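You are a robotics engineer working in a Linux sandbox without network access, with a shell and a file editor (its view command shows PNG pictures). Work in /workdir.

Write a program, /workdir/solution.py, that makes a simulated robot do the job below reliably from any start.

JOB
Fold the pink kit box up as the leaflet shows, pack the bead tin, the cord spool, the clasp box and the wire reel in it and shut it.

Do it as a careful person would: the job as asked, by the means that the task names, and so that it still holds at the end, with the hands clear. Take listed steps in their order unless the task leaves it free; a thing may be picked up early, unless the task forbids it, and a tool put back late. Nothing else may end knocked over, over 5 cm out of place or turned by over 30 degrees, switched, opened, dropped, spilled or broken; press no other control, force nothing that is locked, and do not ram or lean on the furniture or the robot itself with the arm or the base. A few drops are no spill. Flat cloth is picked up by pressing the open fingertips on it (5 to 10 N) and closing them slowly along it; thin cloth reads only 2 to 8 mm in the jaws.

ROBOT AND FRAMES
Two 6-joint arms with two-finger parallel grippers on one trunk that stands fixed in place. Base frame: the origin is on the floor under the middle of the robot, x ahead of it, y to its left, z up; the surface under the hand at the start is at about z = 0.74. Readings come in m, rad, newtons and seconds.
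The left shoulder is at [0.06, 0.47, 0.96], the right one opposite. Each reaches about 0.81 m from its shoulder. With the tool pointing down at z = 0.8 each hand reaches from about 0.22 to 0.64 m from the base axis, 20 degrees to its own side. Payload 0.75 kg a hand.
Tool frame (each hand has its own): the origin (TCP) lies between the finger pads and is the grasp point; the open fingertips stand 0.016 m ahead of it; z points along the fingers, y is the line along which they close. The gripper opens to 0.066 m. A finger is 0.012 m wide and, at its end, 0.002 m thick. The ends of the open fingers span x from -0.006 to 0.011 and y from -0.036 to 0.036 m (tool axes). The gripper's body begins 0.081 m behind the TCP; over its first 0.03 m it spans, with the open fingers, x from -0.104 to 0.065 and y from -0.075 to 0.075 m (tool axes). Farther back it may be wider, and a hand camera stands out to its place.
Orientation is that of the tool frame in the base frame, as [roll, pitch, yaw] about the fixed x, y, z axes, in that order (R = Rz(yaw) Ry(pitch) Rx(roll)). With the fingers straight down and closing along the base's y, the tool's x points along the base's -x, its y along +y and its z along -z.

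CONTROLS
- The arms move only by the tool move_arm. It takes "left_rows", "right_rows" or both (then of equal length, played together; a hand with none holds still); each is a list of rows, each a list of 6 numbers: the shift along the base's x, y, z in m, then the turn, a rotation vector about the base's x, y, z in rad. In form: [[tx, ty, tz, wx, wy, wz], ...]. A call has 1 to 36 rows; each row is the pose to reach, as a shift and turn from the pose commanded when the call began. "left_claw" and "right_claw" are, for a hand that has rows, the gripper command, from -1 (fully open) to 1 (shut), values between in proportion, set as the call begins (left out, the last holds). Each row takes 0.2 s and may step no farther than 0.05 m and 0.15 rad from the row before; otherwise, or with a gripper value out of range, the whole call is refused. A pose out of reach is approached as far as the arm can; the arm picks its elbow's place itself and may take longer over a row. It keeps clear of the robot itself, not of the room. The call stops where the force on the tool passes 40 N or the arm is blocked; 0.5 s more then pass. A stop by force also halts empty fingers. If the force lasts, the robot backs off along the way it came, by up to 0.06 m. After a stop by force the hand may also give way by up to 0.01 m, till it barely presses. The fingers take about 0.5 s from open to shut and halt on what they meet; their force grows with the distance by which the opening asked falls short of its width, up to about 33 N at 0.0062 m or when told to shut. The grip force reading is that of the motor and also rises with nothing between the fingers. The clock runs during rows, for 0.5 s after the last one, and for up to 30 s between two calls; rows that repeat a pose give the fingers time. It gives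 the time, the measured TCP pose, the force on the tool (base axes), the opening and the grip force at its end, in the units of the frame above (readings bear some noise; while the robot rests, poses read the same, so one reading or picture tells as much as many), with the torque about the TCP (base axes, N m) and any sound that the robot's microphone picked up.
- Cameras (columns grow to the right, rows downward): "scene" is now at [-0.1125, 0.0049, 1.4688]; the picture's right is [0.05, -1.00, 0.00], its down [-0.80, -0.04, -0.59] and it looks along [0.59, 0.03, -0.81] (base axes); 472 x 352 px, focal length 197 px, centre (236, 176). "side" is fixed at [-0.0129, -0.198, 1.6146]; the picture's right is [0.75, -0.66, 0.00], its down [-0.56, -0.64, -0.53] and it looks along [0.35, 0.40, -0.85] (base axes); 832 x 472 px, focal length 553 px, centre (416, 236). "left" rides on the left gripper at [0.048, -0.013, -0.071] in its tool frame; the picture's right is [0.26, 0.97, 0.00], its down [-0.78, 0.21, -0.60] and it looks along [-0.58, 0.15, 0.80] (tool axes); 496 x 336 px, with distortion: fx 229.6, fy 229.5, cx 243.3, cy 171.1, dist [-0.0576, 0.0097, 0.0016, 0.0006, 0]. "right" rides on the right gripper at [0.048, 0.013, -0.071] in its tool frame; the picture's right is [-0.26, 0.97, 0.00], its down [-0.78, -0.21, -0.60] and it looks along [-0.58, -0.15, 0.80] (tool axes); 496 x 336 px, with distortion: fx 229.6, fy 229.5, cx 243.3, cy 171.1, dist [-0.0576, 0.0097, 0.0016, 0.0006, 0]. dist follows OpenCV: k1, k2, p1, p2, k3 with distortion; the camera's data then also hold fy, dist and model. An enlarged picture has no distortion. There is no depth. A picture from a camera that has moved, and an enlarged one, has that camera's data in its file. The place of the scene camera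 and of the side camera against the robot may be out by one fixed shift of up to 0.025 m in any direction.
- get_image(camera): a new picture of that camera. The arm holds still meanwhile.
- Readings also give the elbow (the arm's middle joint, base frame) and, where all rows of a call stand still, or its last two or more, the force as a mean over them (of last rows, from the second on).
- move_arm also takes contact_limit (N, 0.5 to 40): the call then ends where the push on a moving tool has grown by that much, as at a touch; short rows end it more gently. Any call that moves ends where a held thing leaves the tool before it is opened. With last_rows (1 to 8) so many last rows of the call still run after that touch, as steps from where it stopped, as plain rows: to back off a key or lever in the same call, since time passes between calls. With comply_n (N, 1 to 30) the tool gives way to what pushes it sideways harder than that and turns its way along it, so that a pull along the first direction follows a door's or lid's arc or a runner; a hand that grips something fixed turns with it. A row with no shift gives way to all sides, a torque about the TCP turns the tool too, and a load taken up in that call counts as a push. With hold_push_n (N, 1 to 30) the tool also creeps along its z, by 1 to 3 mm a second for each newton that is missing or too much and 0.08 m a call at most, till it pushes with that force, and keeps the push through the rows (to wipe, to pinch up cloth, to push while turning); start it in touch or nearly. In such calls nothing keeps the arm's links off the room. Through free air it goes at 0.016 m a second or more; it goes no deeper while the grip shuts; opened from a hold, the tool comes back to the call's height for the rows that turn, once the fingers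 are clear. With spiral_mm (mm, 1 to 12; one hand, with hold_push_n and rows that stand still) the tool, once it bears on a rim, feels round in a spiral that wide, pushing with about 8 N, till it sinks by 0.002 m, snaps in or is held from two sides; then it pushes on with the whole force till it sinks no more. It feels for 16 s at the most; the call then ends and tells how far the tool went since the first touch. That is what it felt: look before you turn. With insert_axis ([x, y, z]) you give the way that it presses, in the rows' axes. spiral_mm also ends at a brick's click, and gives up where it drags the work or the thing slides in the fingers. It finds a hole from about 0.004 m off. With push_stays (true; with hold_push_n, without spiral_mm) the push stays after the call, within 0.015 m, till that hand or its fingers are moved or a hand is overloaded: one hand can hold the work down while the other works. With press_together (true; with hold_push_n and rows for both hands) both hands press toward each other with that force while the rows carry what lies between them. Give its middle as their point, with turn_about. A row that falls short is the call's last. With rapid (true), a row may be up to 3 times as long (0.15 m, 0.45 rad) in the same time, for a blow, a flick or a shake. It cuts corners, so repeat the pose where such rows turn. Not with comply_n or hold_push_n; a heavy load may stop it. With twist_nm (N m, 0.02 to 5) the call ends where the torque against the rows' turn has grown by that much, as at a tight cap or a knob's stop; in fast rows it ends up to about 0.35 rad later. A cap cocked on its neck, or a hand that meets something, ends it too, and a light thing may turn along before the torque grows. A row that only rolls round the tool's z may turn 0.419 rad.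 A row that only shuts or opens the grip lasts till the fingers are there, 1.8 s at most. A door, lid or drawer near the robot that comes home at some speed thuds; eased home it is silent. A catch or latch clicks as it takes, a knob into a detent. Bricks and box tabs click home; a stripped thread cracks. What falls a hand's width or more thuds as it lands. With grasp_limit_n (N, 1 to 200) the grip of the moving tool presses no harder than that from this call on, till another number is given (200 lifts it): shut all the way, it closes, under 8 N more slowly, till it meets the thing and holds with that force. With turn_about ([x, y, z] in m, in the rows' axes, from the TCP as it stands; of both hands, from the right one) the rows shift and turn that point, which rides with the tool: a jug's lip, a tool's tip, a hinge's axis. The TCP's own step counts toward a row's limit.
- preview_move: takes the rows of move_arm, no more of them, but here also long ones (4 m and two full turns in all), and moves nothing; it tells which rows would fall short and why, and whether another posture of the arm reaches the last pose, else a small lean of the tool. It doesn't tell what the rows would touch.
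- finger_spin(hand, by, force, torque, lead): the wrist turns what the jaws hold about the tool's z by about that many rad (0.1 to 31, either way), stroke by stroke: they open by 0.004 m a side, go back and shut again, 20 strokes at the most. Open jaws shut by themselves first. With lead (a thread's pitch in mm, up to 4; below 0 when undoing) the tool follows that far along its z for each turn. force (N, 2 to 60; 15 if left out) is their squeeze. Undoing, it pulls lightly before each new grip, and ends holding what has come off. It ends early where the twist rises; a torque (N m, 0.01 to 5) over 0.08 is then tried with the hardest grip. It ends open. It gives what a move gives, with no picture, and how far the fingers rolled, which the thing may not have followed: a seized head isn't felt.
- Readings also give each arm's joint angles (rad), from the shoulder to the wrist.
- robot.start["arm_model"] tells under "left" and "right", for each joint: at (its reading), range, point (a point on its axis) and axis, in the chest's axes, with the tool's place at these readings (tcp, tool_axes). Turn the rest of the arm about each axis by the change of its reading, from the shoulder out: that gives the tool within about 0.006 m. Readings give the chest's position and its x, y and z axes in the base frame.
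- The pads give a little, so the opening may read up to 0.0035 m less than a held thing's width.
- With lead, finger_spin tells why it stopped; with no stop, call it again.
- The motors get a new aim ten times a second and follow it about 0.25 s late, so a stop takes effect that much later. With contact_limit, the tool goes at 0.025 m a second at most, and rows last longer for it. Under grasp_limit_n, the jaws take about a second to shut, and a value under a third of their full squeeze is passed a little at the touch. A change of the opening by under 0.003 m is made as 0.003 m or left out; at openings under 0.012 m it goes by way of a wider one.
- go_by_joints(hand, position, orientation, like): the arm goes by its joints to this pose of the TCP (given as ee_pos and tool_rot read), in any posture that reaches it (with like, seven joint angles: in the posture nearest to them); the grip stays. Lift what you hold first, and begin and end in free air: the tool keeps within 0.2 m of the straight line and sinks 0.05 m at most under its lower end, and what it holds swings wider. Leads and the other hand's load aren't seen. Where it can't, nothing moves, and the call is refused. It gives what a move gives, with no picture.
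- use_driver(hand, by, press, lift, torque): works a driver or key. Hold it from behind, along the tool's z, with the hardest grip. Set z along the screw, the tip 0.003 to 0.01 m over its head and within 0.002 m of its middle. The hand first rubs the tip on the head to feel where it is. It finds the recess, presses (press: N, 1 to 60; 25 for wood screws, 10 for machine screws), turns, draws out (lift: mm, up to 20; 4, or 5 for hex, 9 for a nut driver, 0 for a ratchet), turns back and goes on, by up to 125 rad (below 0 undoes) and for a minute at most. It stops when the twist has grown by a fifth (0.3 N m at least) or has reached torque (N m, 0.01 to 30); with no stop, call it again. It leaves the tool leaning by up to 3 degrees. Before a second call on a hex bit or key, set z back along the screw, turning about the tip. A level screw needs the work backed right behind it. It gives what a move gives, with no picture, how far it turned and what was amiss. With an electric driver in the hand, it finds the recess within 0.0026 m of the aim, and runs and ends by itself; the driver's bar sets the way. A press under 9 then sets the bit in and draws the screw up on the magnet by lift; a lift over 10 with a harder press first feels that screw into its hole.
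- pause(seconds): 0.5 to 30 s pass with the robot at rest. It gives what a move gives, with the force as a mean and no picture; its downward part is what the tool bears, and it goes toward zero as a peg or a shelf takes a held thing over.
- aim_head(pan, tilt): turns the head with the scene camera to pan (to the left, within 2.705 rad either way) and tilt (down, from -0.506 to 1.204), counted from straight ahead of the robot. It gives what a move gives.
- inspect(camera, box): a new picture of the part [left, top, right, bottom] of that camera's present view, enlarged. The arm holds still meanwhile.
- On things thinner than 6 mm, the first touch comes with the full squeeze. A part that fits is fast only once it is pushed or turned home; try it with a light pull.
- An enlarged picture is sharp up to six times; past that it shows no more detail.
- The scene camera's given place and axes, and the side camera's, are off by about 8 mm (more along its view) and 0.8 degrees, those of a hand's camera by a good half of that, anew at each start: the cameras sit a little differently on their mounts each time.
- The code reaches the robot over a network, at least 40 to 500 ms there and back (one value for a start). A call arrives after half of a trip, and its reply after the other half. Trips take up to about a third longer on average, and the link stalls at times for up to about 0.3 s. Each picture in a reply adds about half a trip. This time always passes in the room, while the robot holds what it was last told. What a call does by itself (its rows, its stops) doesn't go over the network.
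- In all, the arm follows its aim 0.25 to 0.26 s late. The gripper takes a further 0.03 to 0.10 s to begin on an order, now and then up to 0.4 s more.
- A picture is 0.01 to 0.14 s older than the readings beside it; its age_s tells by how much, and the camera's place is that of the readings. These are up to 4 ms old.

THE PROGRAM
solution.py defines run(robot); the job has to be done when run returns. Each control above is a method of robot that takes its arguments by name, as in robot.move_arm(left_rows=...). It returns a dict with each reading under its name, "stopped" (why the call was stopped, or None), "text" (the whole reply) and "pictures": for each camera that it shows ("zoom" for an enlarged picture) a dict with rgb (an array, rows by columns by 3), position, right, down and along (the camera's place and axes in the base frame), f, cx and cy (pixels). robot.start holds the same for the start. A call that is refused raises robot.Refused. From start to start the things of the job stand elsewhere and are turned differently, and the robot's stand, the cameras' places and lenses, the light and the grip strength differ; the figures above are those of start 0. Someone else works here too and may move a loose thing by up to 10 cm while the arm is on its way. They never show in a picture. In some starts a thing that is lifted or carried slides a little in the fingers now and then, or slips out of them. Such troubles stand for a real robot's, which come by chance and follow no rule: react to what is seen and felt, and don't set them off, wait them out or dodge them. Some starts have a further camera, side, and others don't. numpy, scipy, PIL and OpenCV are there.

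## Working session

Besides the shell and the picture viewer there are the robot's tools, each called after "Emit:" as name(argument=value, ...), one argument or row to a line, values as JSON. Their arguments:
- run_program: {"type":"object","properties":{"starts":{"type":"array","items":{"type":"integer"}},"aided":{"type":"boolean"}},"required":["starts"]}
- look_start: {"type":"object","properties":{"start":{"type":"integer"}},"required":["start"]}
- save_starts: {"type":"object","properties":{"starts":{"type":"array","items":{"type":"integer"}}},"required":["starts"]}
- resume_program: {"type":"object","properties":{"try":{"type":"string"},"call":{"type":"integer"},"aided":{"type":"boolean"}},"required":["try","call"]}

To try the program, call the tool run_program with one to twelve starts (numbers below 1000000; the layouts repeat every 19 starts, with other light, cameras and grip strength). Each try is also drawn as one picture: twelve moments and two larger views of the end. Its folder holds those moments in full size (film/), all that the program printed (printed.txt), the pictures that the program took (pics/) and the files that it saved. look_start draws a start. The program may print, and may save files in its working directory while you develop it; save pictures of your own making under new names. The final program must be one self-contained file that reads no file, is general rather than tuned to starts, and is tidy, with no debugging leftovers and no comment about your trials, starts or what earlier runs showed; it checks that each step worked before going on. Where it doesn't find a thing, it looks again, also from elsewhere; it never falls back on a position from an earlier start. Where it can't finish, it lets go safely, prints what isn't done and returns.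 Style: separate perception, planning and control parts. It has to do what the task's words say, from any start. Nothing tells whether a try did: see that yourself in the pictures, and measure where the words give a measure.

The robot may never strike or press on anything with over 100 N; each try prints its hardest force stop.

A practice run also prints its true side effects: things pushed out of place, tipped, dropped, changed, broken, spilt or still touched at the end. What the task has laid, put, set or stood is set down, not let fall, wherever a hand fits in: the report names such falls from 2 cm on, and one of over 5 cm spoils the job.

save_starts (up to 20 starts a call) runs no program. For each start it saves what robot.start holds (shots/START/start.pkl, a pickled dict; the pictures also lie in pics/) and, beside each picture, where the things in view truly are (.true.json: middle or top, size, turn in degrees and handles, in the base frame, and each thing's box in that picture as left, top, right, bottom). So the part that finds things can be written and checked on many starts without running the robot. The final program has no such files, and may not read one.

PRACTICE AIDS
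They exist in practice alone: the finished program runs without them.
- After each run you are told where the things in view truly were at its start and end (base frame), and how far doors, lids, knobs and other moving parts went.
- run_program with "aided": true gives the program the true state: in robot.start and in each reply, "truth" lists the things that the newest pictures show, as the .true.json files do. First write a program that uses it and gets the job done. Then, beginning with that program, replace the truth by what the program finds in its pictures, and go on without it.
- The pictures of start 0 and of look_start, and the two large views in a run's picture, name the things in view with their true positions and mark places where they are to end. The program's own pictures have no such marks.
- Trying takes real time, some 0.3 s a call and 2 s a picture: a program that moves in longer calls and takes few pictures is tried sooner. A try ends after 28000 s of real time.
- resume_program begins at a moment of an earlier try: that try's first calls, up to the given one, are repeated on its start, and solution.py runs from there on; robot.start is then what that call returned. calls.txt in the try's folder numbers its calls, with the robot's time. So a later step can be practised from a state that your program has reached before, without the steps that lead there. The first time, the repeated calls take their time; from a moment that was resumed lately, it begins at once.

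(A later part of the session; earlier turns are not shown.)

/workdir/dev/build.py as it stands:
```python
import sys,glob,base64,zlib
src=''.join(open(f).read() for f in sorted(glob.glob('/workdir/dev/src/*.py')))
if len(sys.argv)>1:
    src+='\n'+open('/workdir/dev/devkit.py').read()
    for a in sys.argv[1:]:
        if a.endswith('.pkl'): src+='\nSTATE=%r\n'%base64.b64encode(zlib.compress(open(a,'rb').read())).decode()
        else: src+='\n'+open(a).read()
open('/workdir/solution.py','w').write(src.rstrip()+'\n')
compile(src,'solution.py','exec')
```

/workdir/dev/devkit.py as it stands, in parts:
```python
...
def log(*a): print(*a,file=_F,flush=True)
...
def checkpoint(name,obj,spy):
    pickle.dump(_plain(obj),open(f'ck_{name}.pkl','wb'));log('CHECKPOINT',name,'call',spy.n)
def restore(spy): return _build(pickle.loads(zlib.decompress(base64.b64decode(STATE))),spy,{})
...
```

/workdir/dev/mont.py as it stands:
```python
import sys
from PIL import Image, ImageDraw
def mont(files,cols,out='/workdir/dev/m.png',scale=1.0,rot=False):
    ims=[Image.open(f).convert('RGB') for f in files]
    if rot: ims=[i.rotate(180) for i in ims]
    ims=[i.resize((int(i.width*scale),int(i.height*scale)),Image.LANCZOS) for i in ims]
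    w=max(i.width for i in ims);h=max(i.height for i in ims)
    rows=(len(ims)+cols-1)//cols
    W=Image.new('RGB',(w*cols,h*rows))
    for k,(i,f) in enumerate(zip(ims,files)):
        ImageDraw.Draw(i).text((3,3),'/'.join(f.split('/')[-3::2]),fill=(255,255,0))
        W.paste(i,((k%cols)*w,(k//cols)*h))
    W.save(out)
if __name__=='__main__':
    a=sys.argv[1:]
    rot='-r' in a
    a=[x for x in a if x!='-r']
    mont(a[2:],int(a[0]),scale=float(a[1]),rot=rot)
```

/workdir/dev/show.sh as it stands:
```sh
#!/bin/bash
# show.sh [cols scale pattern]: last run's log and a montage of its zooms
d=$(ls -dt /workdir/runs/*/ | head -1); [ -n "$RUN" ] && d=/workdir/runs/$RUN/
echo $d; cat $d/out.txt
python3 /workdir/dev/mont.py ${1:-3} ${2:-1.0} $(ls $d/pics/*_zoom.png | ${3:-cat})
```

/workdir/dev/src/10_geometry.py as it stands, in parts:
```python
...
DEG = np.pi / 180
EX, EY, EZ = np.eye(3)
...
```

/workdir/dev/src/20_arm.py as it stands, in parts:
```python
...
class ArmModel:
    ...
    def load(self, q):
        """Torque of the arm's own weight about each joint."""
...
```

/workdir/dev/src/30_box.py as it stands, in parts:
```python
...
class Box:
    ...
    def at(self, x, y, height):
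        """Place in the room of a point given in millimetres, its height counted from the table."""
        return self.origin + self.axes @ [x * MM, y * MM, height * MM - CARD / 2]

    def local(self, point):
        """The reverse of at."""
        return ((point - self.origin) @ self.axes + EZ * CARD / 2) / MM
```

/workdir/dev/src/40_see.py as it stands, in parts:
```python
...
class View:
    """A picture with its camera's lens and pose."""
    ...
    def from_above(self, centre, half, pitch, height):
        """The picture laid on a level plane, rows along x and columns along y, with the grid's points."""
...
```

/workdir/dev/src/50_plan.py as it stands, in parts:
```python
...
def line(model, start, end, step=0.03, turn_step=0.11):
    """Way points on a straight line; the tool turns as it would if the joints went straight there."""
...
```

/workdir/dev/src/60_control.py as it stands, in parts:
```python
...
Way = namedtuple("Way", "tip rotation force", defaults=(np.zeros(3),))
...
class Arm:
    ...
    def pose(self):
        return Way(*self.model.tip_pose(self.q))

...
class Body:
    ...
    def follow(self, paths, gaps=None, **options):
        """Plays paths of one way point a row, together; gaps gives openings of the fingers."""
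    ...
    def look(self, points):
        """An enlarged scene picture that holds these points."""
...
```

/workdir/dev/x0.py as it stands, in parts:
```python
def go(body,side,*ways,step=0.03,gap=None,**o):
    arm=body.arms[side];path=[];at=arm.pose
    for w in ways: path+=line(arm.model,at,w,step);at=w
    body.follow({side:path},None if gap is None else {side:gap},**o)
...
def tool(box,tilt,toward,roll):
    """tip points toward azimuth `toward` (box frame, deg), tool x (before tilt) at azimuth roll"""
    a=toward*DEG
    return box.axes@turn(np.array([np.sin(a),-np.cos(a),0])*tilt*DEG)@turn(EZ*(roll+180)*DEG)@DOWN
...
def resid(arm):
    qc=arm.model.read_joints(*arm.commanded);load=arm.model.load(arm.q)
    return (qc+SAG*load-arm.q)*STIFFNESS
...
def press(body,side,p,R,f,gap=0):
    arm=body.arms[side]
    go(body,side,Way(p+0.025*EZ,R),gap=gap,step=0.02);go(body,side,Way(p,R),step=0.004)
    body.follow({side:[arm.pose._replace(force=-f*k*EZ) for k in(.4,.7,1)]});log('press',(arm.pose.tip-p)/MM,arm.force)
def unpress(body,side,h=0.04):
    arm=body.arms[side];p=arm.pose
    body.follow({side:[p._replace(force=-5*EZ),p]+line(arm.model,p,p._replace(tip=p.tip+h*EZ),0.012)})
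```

Emit:
resume_program(
  try="022_start4",
  call=87,
  aided=true,
)

```text
start 4: the program ran to its end; ended at 272 s after 35 calls; force stops 0; side effects: kit box is still touched; kit box right side is still touched; picture: runs/023_start4/film.png
truly, at the start (base frame, m): pink kit box middle [0.353, -0.049, 0.741], turned -80.0 degrees; bead tin middle [0.499, -0.306, 0.759], turned -88.0 degrees; pink kit box inside top [0.354, -0.048, 0.743], turned -80.0 degrees; cord spool middle [0.495, -0.226, 0.759], turned -88.0 degrees; clasp box middle [0.415, -0.229, 0.759], turned -88.0 degrees; wire reel middle [0.419, -0.309, 0.758], turned -88.0 degrees; goods board middle [0.457, -0.268, 0.745], turned -88.0 degrees; pink kit box left front ear middle [0.237, 0.043, 0.741], turned to -0.0 degrees (shut 90.0, open 0.0); pink kit box left side middle [0.333, 0.06, 0.741], turned to 0.0 degrees (shut 90.0, open 0.0); pink kit box front wall middle [0.259, -0.065, 0.741], turned to -0.0 degrees (shut 90.0, open 0.0); pink kit box wall top middle [0.232, -0.07, 0.741], turned to -0.0 degrees (shut 90.0, open 0.0); pink kit box inner wall middle [0.206, -0.075, 0.741], turned to -0.0 degrees (shut 90.0, open 0.0); pink kit box left back ear middle [0.426, 0.076, 0.741], turned to 0.0 degrees (shut 90.0, open 0.0); pink kit box back wall middle [0.446, -0.032, 0.741], turned to -0.0 degrees (shut 90.0, open 0.0); pink kit box right front ear middle [0.276, -0.174, 0.741], turned to -0.0 degrees (shut 90.0, open 0.0); pink kit box right side middle [0.372, -0.157, 0.741], turned to 0.0 degrees (shut 90.0, open 0.0)
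truly, at the end (base frame, m): pink kit box middle [0.378, -0.008, 0.741], turned -86.0 degrees; bead tin middle [0.499, -0.306, 0.759], turned -88.0 degrees; pink kit box inside top [0.379, -0.008, 0.743], turned -86.0 degrees; cord spool middle [0.495, -0.226, 0.759], turned -88.0 degrees; clasp box middle [0.415, -0.229, 0.759], turned -88.0 degrees; wire reel middle [0.419, -0.309, 0.758], turned -88.0 degrees; pink kit box right side middle [0.384, -0.099, 0.765], turned to 78.3 degrees (shut 90.0, open 0.0); pink kit box back wall middle [0.473, -0.001, 0.741], turned to 0.0 degrees (shut 90.0, open 0.0); pink kit box left side middle [0.37, 0.102, 0.742], turned to 1.4 degrees (shut 90.0, open 0.0); pink kit box right front ear middle [0.287, -0.106, 0.765], turned to 0.0 degrees (shut 90.0, open 0.0); pink kit box front wall middle [0.283, -0.015, 0.742], turned to 0.0 degrees (shut 90.0, open 0.0); pink kit box right back ear middle [0.479, -0.092, 0.764], turned to 0.0 degrees (shut 90.0, open 0.0); pink kit box wall top middle [0.256, -0.017, 0.742], turned to -0.1 degrees (shut 90.0, open 0.0); pink kit box left back ear middle [0.464, 0.109, 0.742], turned to 0.5 degrees (shut 90.0, open 0.0); pink kit box left front ear middle [0.272, 0.094, 0.743], turned to 1.0 degrees (shut 90.0, open 0.0); pink kit box inner wall middle [0.23, -0.019, 0.742], turned to 0.1 degrees (shut 90.0, open 0.0)
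truly, parts that move: pink kit box left front ear turns from 90 (shut) to 0 (open) degrees: -0 at the start, -0 to 2.8 on the way, 1 at the end; pink kit box left side turns from 90 (shut) to 0 (open) degrees: 0 at the start, -0.1 to 2.7 on the way, 1.4 at the end; pink kit box front wall turns from 90 (shut) to 0 (open) degrees: -0 at the start, -0 to -0 on the way, 0 at the end; pink kit box wall top turns from 90 (shut) to 0 (open) degrees: -0 at the start, -0.1 to -0 on the way, -0.1 at the end; pink kit box inner wall turns from 90 (shut) to 0 (open) degrees: -0 at the start, -0 to 0.1 on the way, 0.1 at the end; pink kit box left back ear turns from 90 (shut) to 0 (open) degrees: 0 at the start, 0 to 0.5 on the way, 0.5 at the end; pink kit box back wall turns from 90 (shut) to 0 (open) degrees: -0 at the start, -0.1 to 0.7 on the way, 0 at the end; pink kit box right front ear turns from 90 (shut) to 0 (open) degrees: -0 at the start, -0 to -0 on the way, 0 at the end
```

```bash
cd /workdir; dev/show.sh 5 0.45
```

```text
/workdir/runs/023_start4/
under [93 t211] lfe=1 ls=1 [0.375, -0.009, 0.749] 4.0 tilt 4 ('l', array([-128.8,  106.2,   54.8]), array([ 0.4,  0.1, -3.1])) ('r', array([  -8.7, -108.1,   20.9]), array([-2.4, -1.6,  1.5]))
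press [ 2.2 -0.5  1. ] [-1.6  1.3 10.9]
held [97 t218] lfe=1 ls=1 rs=13 [0.376, -0.009, 0.743] 4.0 tilt 1 ('l', array([2.2, 9.4, 5. ]), array([-1.5,  1.4, 10.9])) ('r', array([  -8.5, -108. ,   19.8]), array([-1.5, -2. , -1.9]))
CHECKPOINT held call 99
30 [101 t222] lfe=1 ls=1 rs=23 [0.376, -0.009, 0.742] 4.0 tilt 0 ('l', array([2.3, 9.4, 4.5]), array([-1.5,  1.7, 12.8])) ('r', array([ -10.4, -109. ,   28.9]), array([ 1.9,  0.8, -9.1]))
     [ -10.4 -123.1   14.8] [ 0.8 -9.1 -1.   0.2  0.2  0. ]
rel [103 t224] lfe=1 ls=1 rs=12 [0.376, -0.009, 0.741] 4.0 tilt 0 ('l', array([2.4, 9.6, 3.8]), array([-1.1,  0.4,  9.8])) ('r', array([ -11.8, -112.7,   18.4]), array([-1.3,  0.6,  2.6]))
60 [105 t227] lfe=1 ls=1 rs=46 [0.377, -0.009, 0.741] 4.0 tilt 0 ('l', array([2.6, 9.6, 3.8]), array([-1.2,  0.9, 11.7])) ('r', array([ -10.9, -100.3,   42.2]), array([-0.9, -4.7, -6.1]))
     [ -10.9 -114.4   28. ] [ 1.4 -7.8 -5.8  1.1 -0.  -0. ]
rel [107 t230] lfe=1 ls=1 rs=22 [0.377, -0.008, 0.741] 4.0 tilt 0 ('l', array([2.8, 9.9, 3.7]), array([-1.2,  0.2, 10.4])) ('r', array([ -12.8, -110.8,   20.8]), array([ 0.2, -0. ,  1.7]))
90 [109 t234] lfe=1 ls=1 rs=78 [0.378, -0.008, 0.741] 4.0 tilt 0 ('l', array([ 3.7, 10. ,  3.6]), array([-2. ,  1.5, 11.2])) ('r', array([ -8.2, -82.5,  50.2]), array([-4.5, -6.6,  1.9]))
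     [ -8.2 -96.6  36. ] [ 1.8  3.3 -7.1  0.3 -0.1  0.1]
rel [111 t236] lfe=1 ls=1 rs=42 [0.378, -0.008, 0.741] 4.0 tilt 0 ('l', array([ 3.7, 10. ,  3.6]), array([-0.7,  1.8, 10.1])) ('r', array([ -10.9, -102.7,   40. ]), array([1.8, 0.8, 2.6]))
110 [113 t240] lfe=1 ls=1 rs=99 [0.378, -0.008, 0.741] 4.0 tilt 0 ('l', array([ 3.7, 10. ,  3.6]), array([-1.8,  1.3, 11.4])) ('r', array([ -6.4, -69.5,  51.1]), array([-3.5, -7.1,  3.1]))
     [ -6.4 -83.7  36.9] [ 2.   5.4 -6.8  0.5 -0.3  0.2]
rel [115 t242] lfe=1 ls=1 rs=58 [0.378, -0.008, 0.741] 4.0 tilt 0 ('l', array([ 3.7, 10. ,  3.6]), array([-1.1,  1.2, 11.4])) ('r', array([-10.3, -94.6,  47.6]), array([ 2.1,  2.1, -0.4]))
130 [117 t246] lfe=1 ls=1 rs=124 [0.378, -0.008, 0.741] 4.0 tilt 0 ('l', array([ 3.8, 10. ,  3.6]), array([-1.3,  1.5, 10.7])) ('r', array([ -4.3, -55.6,  46.8]), array([-2.2, -7.1,  4.5]))
     [ -4.3 -69.8  32.6] [ 2.   4.5 -3.1  0.7 -1.   0. ]
rel [119 t248] lfe=1 ls=1 rs=79 [0.378, -0.008, 0.741] 4.0 tilt 0 ('l', array([ 3.8, 10. ,  3.6]), array([-2.2,  1.5, 10.9])) ('r', array([ -8.8, -82.2,  53.7]), array([ 5.2,  2.6, -3.2]))
later [121 t270] lfe=1 ls=1 rs=78 [0.378, -0.008, 0.741] 4.0 tilt 0 ('l', array([ 3.8, 10. ,  3.6]), array([-2.2,  1.5, 10.9])) ('r', array([ -8.8, -82.2,  53.7]), array([ 5.2,  2.6, -3.2]))
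CHECKPOINT folded call 122
```

View /workdir/dev/m.png

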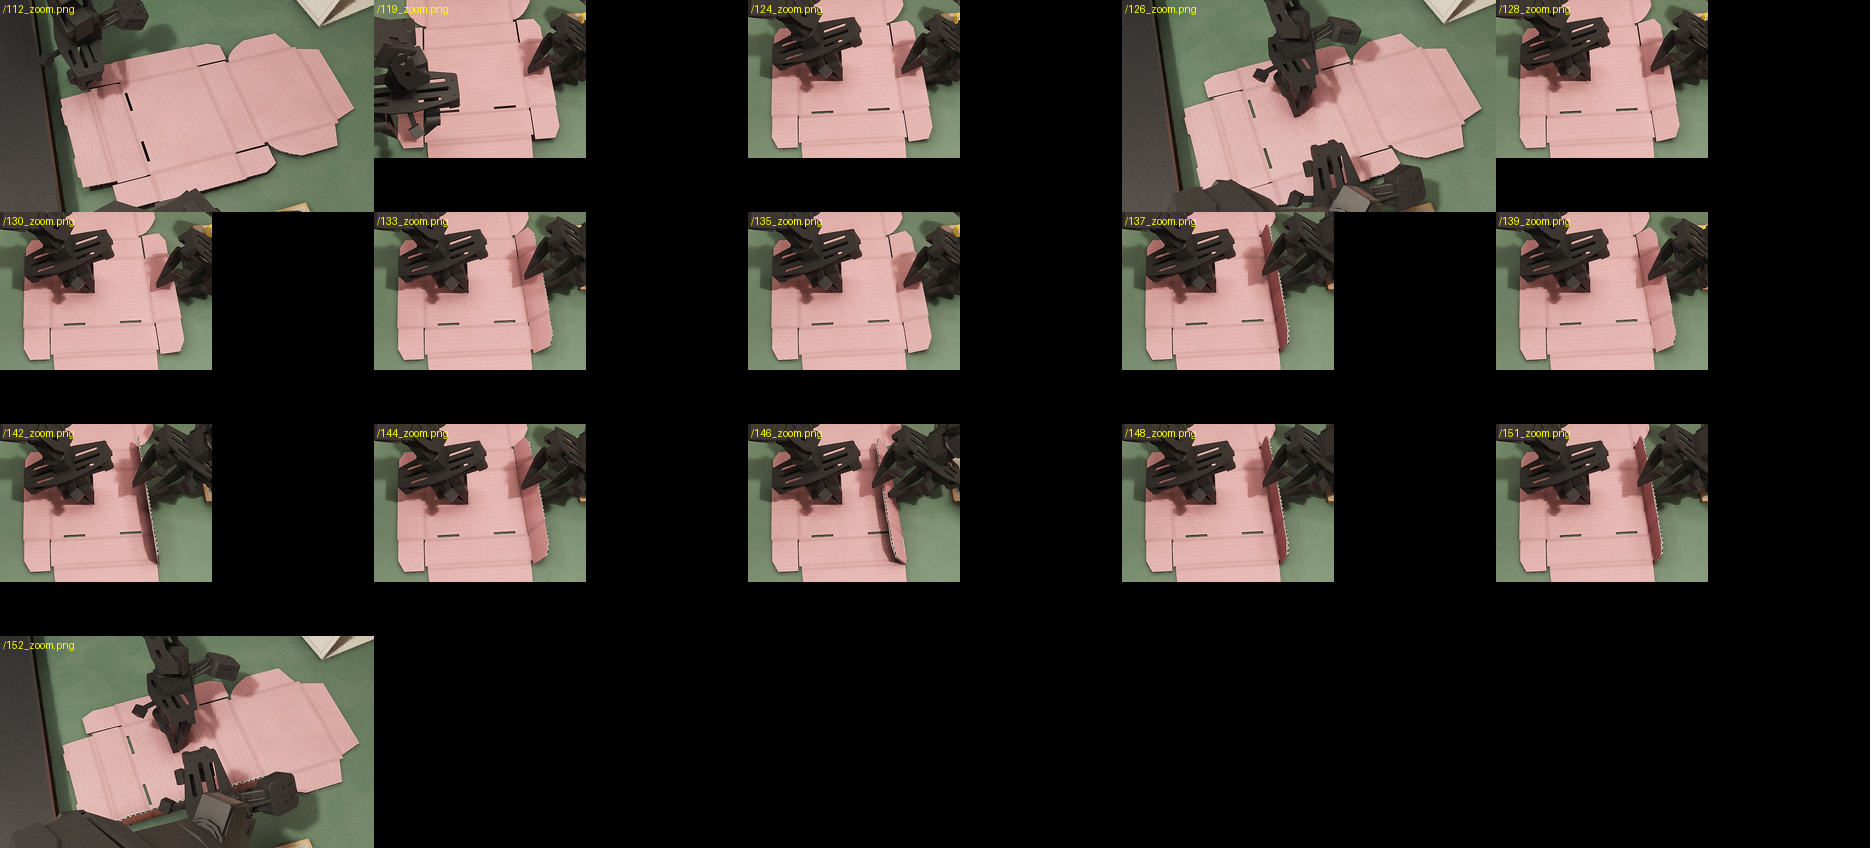

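```bash
cd /workdir; cat > dev/x.py <<'E'
def main(robot):
    body,box=restore(robot)
    L=body.arms['left'];H=body.arms['right']
    def w(y,z,t):
        R=tool(box,t,90,180);return Way(box.at(-10,y,z)-R@[0,-0.02,0],R)
    def arc(a,r=38): t=np.interp(a,[90,160],[45,10]);a*=DEG;return w(-86.5-r*np.cos(a)-1.5*np.sin(a),3+r*np.sin(a)-1.5*np.cos(a),t)
    def ang(tag):
        body.look([box.at(x,y,20) for x in(-40,40) for y in(-140,-40)]);log(tag,robot.truth['right side']['now'],box.local(H.pose.tip+H.pose.rotation@[0,-0.02,0]),resid(H))
    def sweep(a0,a): body.follow({'right':[arc(k) for k in np.linspace(a0,a,int(abs(a-a0)/8)+2)[1:]]})
    sweep(80,25);ang('rel')
    for a,hold in((130,0),(130,20),(145,0),(160,0),(175,0)):
        sweep(25,a);ang(a)
        if hold: robot.pause(seconds=hold)
        sweep(a,25);ang('rel')
    robot.pause(seconds=30);ang('later');robot.pause(seconds=30);ang('later')
    checkpoint('folded',(body,box),robot)
E
python3 dev/build.py dev/x0.py dev/x.py runs/023_start4/ck_folded.pkl
```

```text
(no output)
```

Emit:
resume_program(
  try="023_start4",
  call=122,
  aided=true,
)

```text
start 4: the program ran to its end; ended at 339 s after 20 calls; force stops 1, the hardest at 40 N; side effects: kit box is still touched; kit box right side is still touched; picture: runs/024_start4/film.png
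truly, at the start (base frame, m): pink kit box middle [0.353, -0.049, 0.741], turned -80.0 degrees; bead tin middle [0.499, -0.306, 0.759], turned -88.0 degrees; pink kit box inside top [0.354, -0.048, 0.743], turned -80.0 degrees; cord spool middle [0.495, -0.226, 0.759], turned -88.0 degrees; clasp box middle [0.415, -0.229, 0.759], turned -88.0 degrees; wire reel middle [0.419, -0.309, 0.758], turned -88.0 degrees; goods board middle [0.457, -0.268, 0.745], turned -88.0 degrees; pink kit box left front ear middle [0.237, 0.043, 0.741], turned to -0.0 degrees (shut 90.0, open 0.0); pink kit box left side middle [0.333, 0.06, 0.741], turned to 0.0 degrees (shut 90.0, open 0.0); pink kit box front wall middle [0.259, -0.065, 0.741], turned to -0.0 degrees (shut 90.0, open 0.0); pink kit box wall top middle [0.232, -0.07, 0.741], turned to -0.0 degrees (shut 90.0, open 0.0); pink kit box inner wall middle [0.206, -0.075, 0.741], turned to -0.0 degrees (shut 90.0, open 0.0); pink kit box left back ear middle [0.426, 0.076, 0.741], turned to 0.0 degrees (shut 90.0, open 0.0); pink kit box back wall middle [0.446, -0.032, 0.741], turned to -0.0 degrees (shut 90.0, open 0.0); pink kit box right front ear middle [0.276, -0.174, 0.741], turned to -0.0 degrees (shut 90.0, open 0.0); pink kit box right side middle [0.372, -0.157, 0.741], turned to 0.0 degrees (shut 90.0, open 0.0)
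truly, at the end (base frame, m): pink kit box middle [0.393, 0.006, 0.741], turned -85.0 degrees; bead tin middle [0.499, -0.306, 0.759], turned -88.0 degrees; pink kit box inside top [0.395, 0.006, 0.743], turned -85.0 degrees; cord spool middle [0.495, -0.226, 0.759], turned -88.0 degrees; clasp box middle [0.415, -0.229, 0.759], turned -88.0 degrees; wire reel middle [0.419, -0.309, 0.758], turned -88.0 degrees; pink kit box right side middle [0.4, -0.068, 0.762], turned to 120.0 degrees (shut 90.0, open 0.0); pink kit box back wall middle [0.488, 0.015, 0.742], turned to 0.1 degrees (shut 90.0, open 0.0); pink kit box left side middle [0.382, 0.116, 0.742], turned to 1.3 degrees (shut 90.0, open 0.0); pink kit box right front ear middle [0.303, -0.078, 0.762], turned to -1.0 degrees (shut 90.0, open 0.0); pink kit box front wall middle [0.298, -0.003, 0.742], turned to 0.1 degrees (shut 90.0, open 0.0); pink kit box right back ear middle [0.494, -0.06, 0.762], turned to -1.1 degrees (shut 90.0, open 0.0); pink kit box wall top middle [0.271, -0.006, 0.742], turned to -0.1 degrees (shut 90.0, open 0.0); pink kit box left back ear middle [0.477, 0.124, 0.742], turned to 0.5 degrees (shut 90.0, open 0.0); pink kit box left front ear middle [0.285, 0.106, 0.743], turned to 1.0 degrees (shut 90.0, open 0.0); pink kit box inner wall middle [0.245, -0.008, 0.742], turned to 0.1 degrees (shut 90.0, open 0.0)
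truly, parts that move: pink kit box left front ear turns from 90 (shut) to 0 (open) degrees: -0 at the start, -0 to 2.8 on the way, 1 at the end; pink kit box left side turns from 90 (shut) to 0 (open) degrees: 0 at the start, -0.1 to 2.7 on the way, 1.3 at the end; pink kit box front wall turns from 90 (shut) to 0 (open) degrees: -0 at the start, -0 to 0.1 on the way, 0.1 at the end; pink kit box wall top turns from 90 (shut) to 0 (open) degrees: -0 at the start, -0.1 to -0 on the way, -0.1 at the end; pink kit box inner wall turns from 90 (shut) to 0 (open) degrees: -0 at the start, -0 to 0.1 on the way, 0.1 at the end; pink kit box left back ear turns from 90 (shut) to 0 (open) degrees: 0 at the start, 0 to 0.5 on the way, 0.5 at the end; pink kit box back wall turns from 90 (shut) to 0 (open) degrees: -0 at the start, -0.1 to 0.7 on the way, 0.1 at the end; pink kit box right front ear turns from 90 (shut) to 0 (open) degrees: -0 at the start, -3.6 to -0 on the way, -1 at the end
EXC
```

```bash
cd /workdir; dev/show.sh 5 0.45
```

```text
/workdir/runs/024_start4/
rel 65.1 [ -11.1 -121.5   17.3] [-0.6  4.7  2.  -0.   0.4 -0.1]
130 125.0 [ -7.  -68.8  33.2] [ 1.5  6.2 -5.3 -0.4 -0.4  0.2]
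rel 69.5 [ -10.8 -122.7   18.2] [-0.4  5.8  2.2  0.7  0.1 -0.2]
130 127.3 [ -7.9 -67.   32.8] [ 1.2  5.3 -4.1 -0.3 -0.2  0.1]
rel 76.1 [ -10.4 -122.6   17.2] [-0.3  4.6  2.1  0.2  0.2 -0.1]
145 136.1 [ -7.1 -61.8  29.2] [ 1.4  9.5 -6.8 -0.1 -0.2  0. ]
rel 76.4 [ -11.2 -122.2   17.9] [-0.4  5.2  1.5  0.1 -0.1 -0. ]
160 118.6 [  9.5 -62.8  34.7] [ 3.9 20.1 -7.  -0.2  0.3  0.3]
rel 79.2 [ -10.2 -121.3   17.7] [-0.5  4.7  1.2 -0.8  0.3  0.1]
   >> 142 stopped in row 19 (right hand): the force on the tool passed its limit at 40 N (the readings are from after the stop) (hand on the other arm); the commanded pose is now the measured one
Traceback (most recent call last):
  File "solution.py", line 599, in run
    try: main(Spy(robot))
         ~~~~^^^^^^^^^^^^
  File "solution.py", line 675, in main
    sweep(25,a);ang(a)
    ~~~~~^^^^^^
  File "solution.py", line 672, in sweep
    def sweep(a0,a): body.follow({'right':[arc(k) for k in np.linspace(a0,a,int(abs(a-a0)/8)+2)[1:]]})
                     ~~~~~~~~~~~^^^^^^^^^^^^^^^^^^^^^^^^^^^^^^^^^^^^^^^^^^^^^^^^^^^^^^^^^^^^^^^^^^^^^^
  File "solution.py", line 529, in follow
    raise Failed(f"a move was cut short: {reply['stopped'] or 'out of reach'}")
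<run_path>.Failed: a move was cut short: stopped in row 19 (right hand): the force on the tool passed its limit at 40 N (the readings are from after the stop) (hand on the other arm); the commanded pose is now the measured one
```

```bash
cd /workdir
cat > dev/x.py <<'E'
def main(robot):
    body,box=restore(robot)
    L=body.arms['left'];H=body.arms['right']
    unpress(body,'left');press(body,'left',box.at(0,55,3),tool(box,30,-90,180),18)
    def w(y,z,t):
        R=tool(box,t,90,180);return Way(box.at(-10,y,z)-R@[0,-0.02,0],R)
    def arc(a,r=36): t=45;a*=DEG;return w(-84-r*np.cos(a)-1.5*np.sin(a),3+r*np.sin(a)-1.5*np.cos(a),t)
    def ang(tag):
        body.look([box.at(x,y,20) for x in(-40,40) for y in(-140,-40)]);log(tag,robot.truth['right side']['now'],box.local(H.pose.tip+H.pose.rotation@[0,-0.02,0]),H.force)
    def sweep(a0,a): body.follow({'right':[arc(k) for k in np.linspace(a0,a,int(abs(a-a0)/8)+2)[1:]]})
    sweep(80,45);ang('rel')
    for a,hold in((140,0),(150,0),(160,0),(170,0),(180,0),(180,5),(180,20),(180,30)):
        sweep(45,a);ang(a)
        if hold: robot.pause(seconds=hold)
        sweep(a,45);ang('rel')
    robot.pause(seconds=30);ang('later');robot.pause(seconds=30);ang('later')
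    go(body,'right',w(-125,70,45))
    checkpoint('folded',(body,box),robot)
    p=np.array([0.457,-0.268,0.75]);R=tool(box,0,0,180)
    go(body,'right',Way(p+0.08*EZ,R),gap=0);press(body,'right',p,R,12)
    a=H.pose._replace(force=-12*EZ);b=a._replace(tip=a.tip+[0,-0.04,0],force=-12*EZ-5*EY)
    body.follow({'right':line(H.model,a,b,0.005)});log(H.pose.tip-p,H.force)
    unpress(body,'right',0.08)
    robot.get_image(camera='side');log(robot.truth['goods board'])
E
python3 dev/build.py dev/x0.py dev/x.py runs/023_start4/ck_folded.pkl
python3 - <<'E'
import json,glob
for s in range(19):
    T={}
    for f in glob.glob(f'/workdir/shots/{s}/pics/*.true.json'):
        d=json.load(open(f));d=d if isinstance(d,list) else d.get('things',d)
        for t in d: T[t['name']]=t
    b,g=T['pink kit box'],T['goods board']
    print(s,b['centre'][:2],b['yaw']+90,g['centre'][:2],g['yaw'])
E
```

```text
0 [0.274, 0.224] -23.0 [0.376, -0.063] -35.0
1 [0.273, 0.038] 8.0 [0.332, -0.218] -139.0
2 [0.364, 0.168] 14.0 [0.328, -0.099] 61.0
3 [0.369, 0.145] 22.0 [0.37, -0.133] -80.0
4 [0.353, -0.049] 10.0 [0.457, -0.268] -88.0
5 [0.332, 0.147] 23.0 [0.385, -0.082] 15.0
6 [0.392, 0.145] 21.0 [0.395, -0.098] 126.0
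7 [0.348, 0.189] -35.0 [0.338, -0.168] -5.0
8 [0.344, 0.175] -7.0 [0.424, -0.115] -15.0
9 [0.357, 0.127] 5.0 [0.391, -0.106] 13.0
10 [0.28, 0.178] -2.0 [0.387, -0.05] 81.0
11 [0.321, 0.228] 22.0 [0.345, -0.113] -67.0
12 [0.344, 0.076] 16.0 [0.387, -0.198] 10.0
13 [0.322, 0.128] 27.0 [0.434, -0.155] 108.0
14 [0.297, 0.018] -29.0 [0.401, -0.268] 155.0
15 [0.296, 0.262] -6.0 [0.392, -0.08] -71.0
16 [0.384, 0.142] 15.0 [0.413, -0.133] -128.0
17 [0.297, 0.116] -24.0 [0.37, -0.168] 38.0Traceback (most recent call last):
  File "<stdin>", line 7, in <module>
KeyError: 'goods board'
```

Emit:
resume_program(
  try="023_start4",
  call=122,
  aided=true,
)

```text
start 4: the program ran to its end; ended at 496 s after 53 calls; force stops 0; side effects: kit box is still touched; picture: runs/025_start4/film.png
truly, at the start (base frame, m): pink kit box middle [0.353, -0.049, 0.741], turned -80.0 degrees; bead tin middle [0.499, -0.306, 0.759], turned -88.0 degrees; pink kit box inside top [0.354, -0.048, 0.743], turned -80.0 degrees; cord spool middle [0.495, -0.226, 0.759], turned -88.0 degrees; clasp box middle [0.415, -0.229, 0.759], turned -88.0 degrees; wire reel middle [0.419, -0.309, 0.758], turned -88.0 degrees; goods board middle [0.457, -0.268, 0.745], turned -88.0 degrees; pink kit box left front ear middle [0.237, 0.043, 0.741], turned to -0.0 degrees (shut 90.0, open 0.0); pink kit box left side middle [0.333, 0.06, 0.741], turned to 0.0 degrees (shut 90.0, open 0.0); pink kit box front wall middle [0.259, -0.065, 0.741], turned to -0.0 degrees (shut 90.0, open 0.0); pink kit box wall top middle [0.232, -0.07, 0.741], turned to -0.0 degrees (shut 90.0, open 0.0); pink kit box inner wall middle [0.206, -0.075, 0.741], turned to -0.0 degrees (shut 90.0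, open 0.0); pink kit box left back ear middle [0.426, 0.076, 0.741], turned to 0.0 degrees (shut 90.0, open 0.0); pink kit box back wall middle [0.446, -0.032, 0.741], turned to -0.0 degrees (shut 90.0, open 0.0); pink kit box right front ear middle [0.276, -0.174, 0.741], turned to -0.0 degrees (shut 90.0, open 0.0); pink kit box right side middle [0.372, -0.157, 0.741], turned to 0.0 degrees (shut 90.0, open 0.0)
truly, at the end (base frame, m): pink kit box middle [0.383, 0.003, 0.741], turned -85.0 degrees; bead tin middle [0.499, -0.306, 0.759], turned -88.0 degrees; pink kit box inside top [0.385, 0.003, 0.743], turned -85.0 degrees; cord spool middle [0.472, -0.239, 0.759], turned -85.0 degrees; clasp box middle [0.416, -0.229, 0.759], turned -88.0 degrees; wire reel middle [0.419, -0.309, 0.758], turned -88.0 degrees; pink kit box left side middle [0.374, 0.113, 0.742], turned to 1.2 degrees (shut 90.0, open 0.0); pink kit box left back ear middle [0.468, 0.121, 0.742], turned to 0.4 degrees (shut 90.0, open 0.0); pink kit box back wall middle [0.478, 0.011, 0.742], turned to 0.0 degrees (shut 90.0, open 0.0); pink kit box left front ear middle [0.277, 0.104, 0.742], turned to 0.9 degrees (shut 90.0, open 0.0); pink kit box front wall middle [0.288, -0.005, 0.742], turned to 0.1 degrees (shut 90.0, open 0.0); goods board middle [0.457, -0.267, 0.745], turned -88.0 degrees; pink kit box wall top middle [0.262, -0.007, 0.742], turned to -0.1 degrees (shut 90.0, open 0.0); pink kit box right side middle [0.391, -0.08, 0.765], turned to 96.3 degrees (shut 90.0, open 0.0); pink kit box inner wall middle [0.235, -0.01, 0.742], turned to 0.0 degrees (shut 90.0, open 0.0); pink kit box right back ear middle [0.479, -0.092, 0.767], turned to -45.3 degrees (shut 90.0, open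 0.0)
truly, parts that move: pink kit box left front ear turns from 90 (shut) to 0 (open) degrees: -0 at the start, -0 to 1 on the way, 0.9 at the end; pink kit box left side turns from 90 (shut) to 0 (open) degrees: 0 at the start, 0 to 1.4 on the way, 1.2 at the end; pink kit box front wall turns from 90 (shut) to 0 (open) degrees: -0 at the start, -0 to 0.1 on the way, 0.1 at the end; pink kit box wall top turns from 90 (shut) to 0 (open) degrees: -0 at the start, -0.1 to -0 on the way, -0.1 at the end; pink kit box inner wall turns from 90 (shut) to 0 (open) degrees: -0 at the start, -0 to 0.1 on the way, 0 at the end; pink kit box left back ear turns from 90 (shut) to 0 (open) degrees: 0 at the start, 0 to 0.5 on the way, 0.4 at the end; pink kit box back wall turns from 90 (shut) to 0 (open) degrees: -0 at the start, -0 to 0.1 on the way, 0 at the end; pink kit box right front ear turns from 90 (shut) to 0 (open) degrees: -0 at the start, -78.9 to -0 on the way, -45.2 at the end
```

```bash
cd /workdir; dev/show.sh 5 0.45
```

```text
/workdir/runs/025_start4/
press [1.1 1.3 0.9] [ 0.4 -1.9 13.8]
rel 65.1 [ -10.9 -111.1   27.1] [1.  0.5 1. ]
140 128.9 [ -5.5 -62.7  28.4] [-3.3 -5.6  4.5]
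rel 70.7 [ -11.2 -111.5   26.5] [0.8 1.3 1.4]
150 139.7 [ -6.5 -58.   25.8] [ -5.2 -10.6  10.2]
rel 77.4 [ -10.7 -110.9   27. ] [0.9 0.6 2.2]
160 144.8 [ -6.3 -54.9  24.1] [ -8.3 -13.9  16.2]
rel 82.5 [ -11.1 -109.8   27.8] [0.9 0.9 3.3]
170 151.8 [ -5.9 -51.6  21.3] [-10.9 -18.8  21.9]
rel 87.7 [ -11.  -111.4   28.2] [-0.3  1.   2.3]
180 160.9 [ -7.4 -49.3  15.1] [-11.  -17.7  22.1]
rel 92.1 [ -10.8 -110.6   27.8] [0.4 1.1 2.6]
180 160.9 [ -7.5 -49.7  14.9] [-10.6 -17.8  21.8]
rel 96.0 [ -10.5 -110.6   27.4] [0.9 1.2 1.7]
180 160.9 [ -7.9 -49.   14.8] [ -9.6 -18.1  21.4]
rel 96.2 [ -11.3 -110.3   27.6] [0.3 1.9 2. ]
180 160.9 [ -7.4 -48.1  14.9] [-10.1 -16.7  21.4]
rel 96.3 [ -11.2 -111.2   27.2] [1.  1.5 1.9]
later 96.3 [ -11.2 -111.2   27.2] [1.  1.5 1.9]
later 96.3 [ -11.2 -111.2   27.2] [1.  1.5 1.9]
CHECKPOINT folded call 168
press [ 1.9  0.1 18.4] [ 1.4  0.8 13.4]
[-0.  -0.1  0. ] [ 5.2  2.6 -2.3]
{'name': 'goods board', 'centre': [0.457, -0.267, 0.745], 'size': [0.15, 0.15, 0.01], 'yaw': -88.0, 'tilt': 0, 'foot_top_z': [0.74, 0.75]}
```

```bash
cd /workdir
python3 - <<'E'
import json,glob,pickle,numpy as np,cv2,sys
sys.path.insert(0,'/workdir')
exec(''.join(open(f).read() for f in sorted(glob.glob('/workdir/dev/src/*.py'))))
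tops=[]
for s in range(19):
    st=pickle.load(open(f'/workdir/shots/{s}/start.pkl','rb'))
    v=View(st['pictures']['scene']);top,g=v.from_above((0.45,0),0.75,0.005,0.745)
    tops.append(top[::-1,::-1][60:230])
tops.append(tops[0]*0)
cv2.imwrite('/workdir/dev/m.png',np.vstack([np.hstack(tops[k:k+5]) for k in range(0,20,5)])[...,::-1])
for f in glob.glob('/workdir/shots/4/pics/*side.true.json'):
    d=json.load(open(f));d=d if isinstance(d,list) else d.get('things',d)
    for t in d[:12]: print(t)
E
```

```text
{'name': 'pink kit box', 'centre': [0.353, -0.049, 0.741], 'size': [0.173, 0.143, 0.003], 'yaw': -80.0, 'tilt': 0, 'foot_top_z': [0.74, 0.743], 'box': [360, 290, 471, 397]}
{'name': 'bead tin', 'centre': [0.499, -0.306, 0.759], 'size': [0.044, 0.044, 0.018], 'yaw': -88.0, 'tilt': 0, 'foot_top_z': [0.75, 0.768], 'box': [535, 442, 561, 472]}
{'name': 'pink kit box inside', 'top': [0.354, -0.048, 0.743], 'size': [0.146, 0.106], 'yaw': -80.0}
{'name': 'cord spool', 'centre': [0.495, -0.226, 0.759], 'size': [0.04, 0.04, 0.018], 'yaw': -88.0, 'tilt': 0, 'foot_top_z': [0.75, 0.768], 'box': [512, 396, 538, 424]}
{'name': 'clasp box', 'centre': [0.415, -0.229, 0.759], 'size': [0.046, 0.034, 0.018], 'yaw': -88.0, 'tilt': 0, 'foot_top_z': [0.75, 0.768], 'box': [464, 405, 494, 442]}
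{'name': 'wire reel', 'centre': [0.419, -0.309, 0.758], 'size': [0.044, 0.044, 0.017], 'yaw': -88.0, 'tilt': 0, 'foot_top_z': [0.75, 0.767]}
{'name': 'goods board', 'centre': [0.457, -0.268, 0.745], 'size': [0.15, 0.15, 0.01], 'yaw': -88.0, 'tilt': 0, 'foot_top_z': [0.74, 0.75], 'box': [451, 388, 573, 472]}
{'name': 'pink kit box left front ear', 'centre': [0.237, 0.043, 0.741], 'handles': [[0.217, 0.029, 0.741]], 'moves': 'turns', 'axis': [-0.18, 0.98, 0.0], 'pivot': [0.266, 0.049, 0.741], 'now': -0.0, 'shut_open': [90.0, 0.0], 'box': [325, 297, 361, 326]}
{'name': 'pink kit box left side', 'centre': [0.333, 0.06, 0.741], 'moves': 'turns', 'axis': [0.98, 0.18, 0.0], 'pivot': [0.337, 0.037, 0.741], 'now': 0.0, 'shut_open': [90.0, 0.0], 'box': [353, 273, 428, 316]}
{'name': 'pink kit box front wall', 'centre': [0.259, -0.065, 0.741], 'moves': 'turns', 'axis': [-0.18, 0.98, 0.0], 'pivot': [0.282, -0.061, 0.741], 'now': -0.0, 'shut_open': [90.0, 0.0], 'box': [335, 316, 396, 409]}
{'name': 'pink kit box wall top', 'centre': [0.232, -0.07, 0.741], 'moves': 'turns', 'axis': [-0.18, 0.98, 0.0], 'pivot': [0.236, -0.069, 0.741], 'now': -0.0, 'shut_open': [90.0, 0.0], 'box': [333, 327, 368, 408]}
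{'name': 'pink kit box inner wall', 'centre': [0.206, -0.075, 0.741], 'handles': [[0.191, -0.077, 0.741]], 'moves': 'turns', 'axis': [-0.18, 0.98, 0.0], 'pivot': [0.229, -0.071, 0.741], 'now': -0.0, 'shut_open': [90.0, 0.0], 'box': [312, 328, 365, 417]}
```

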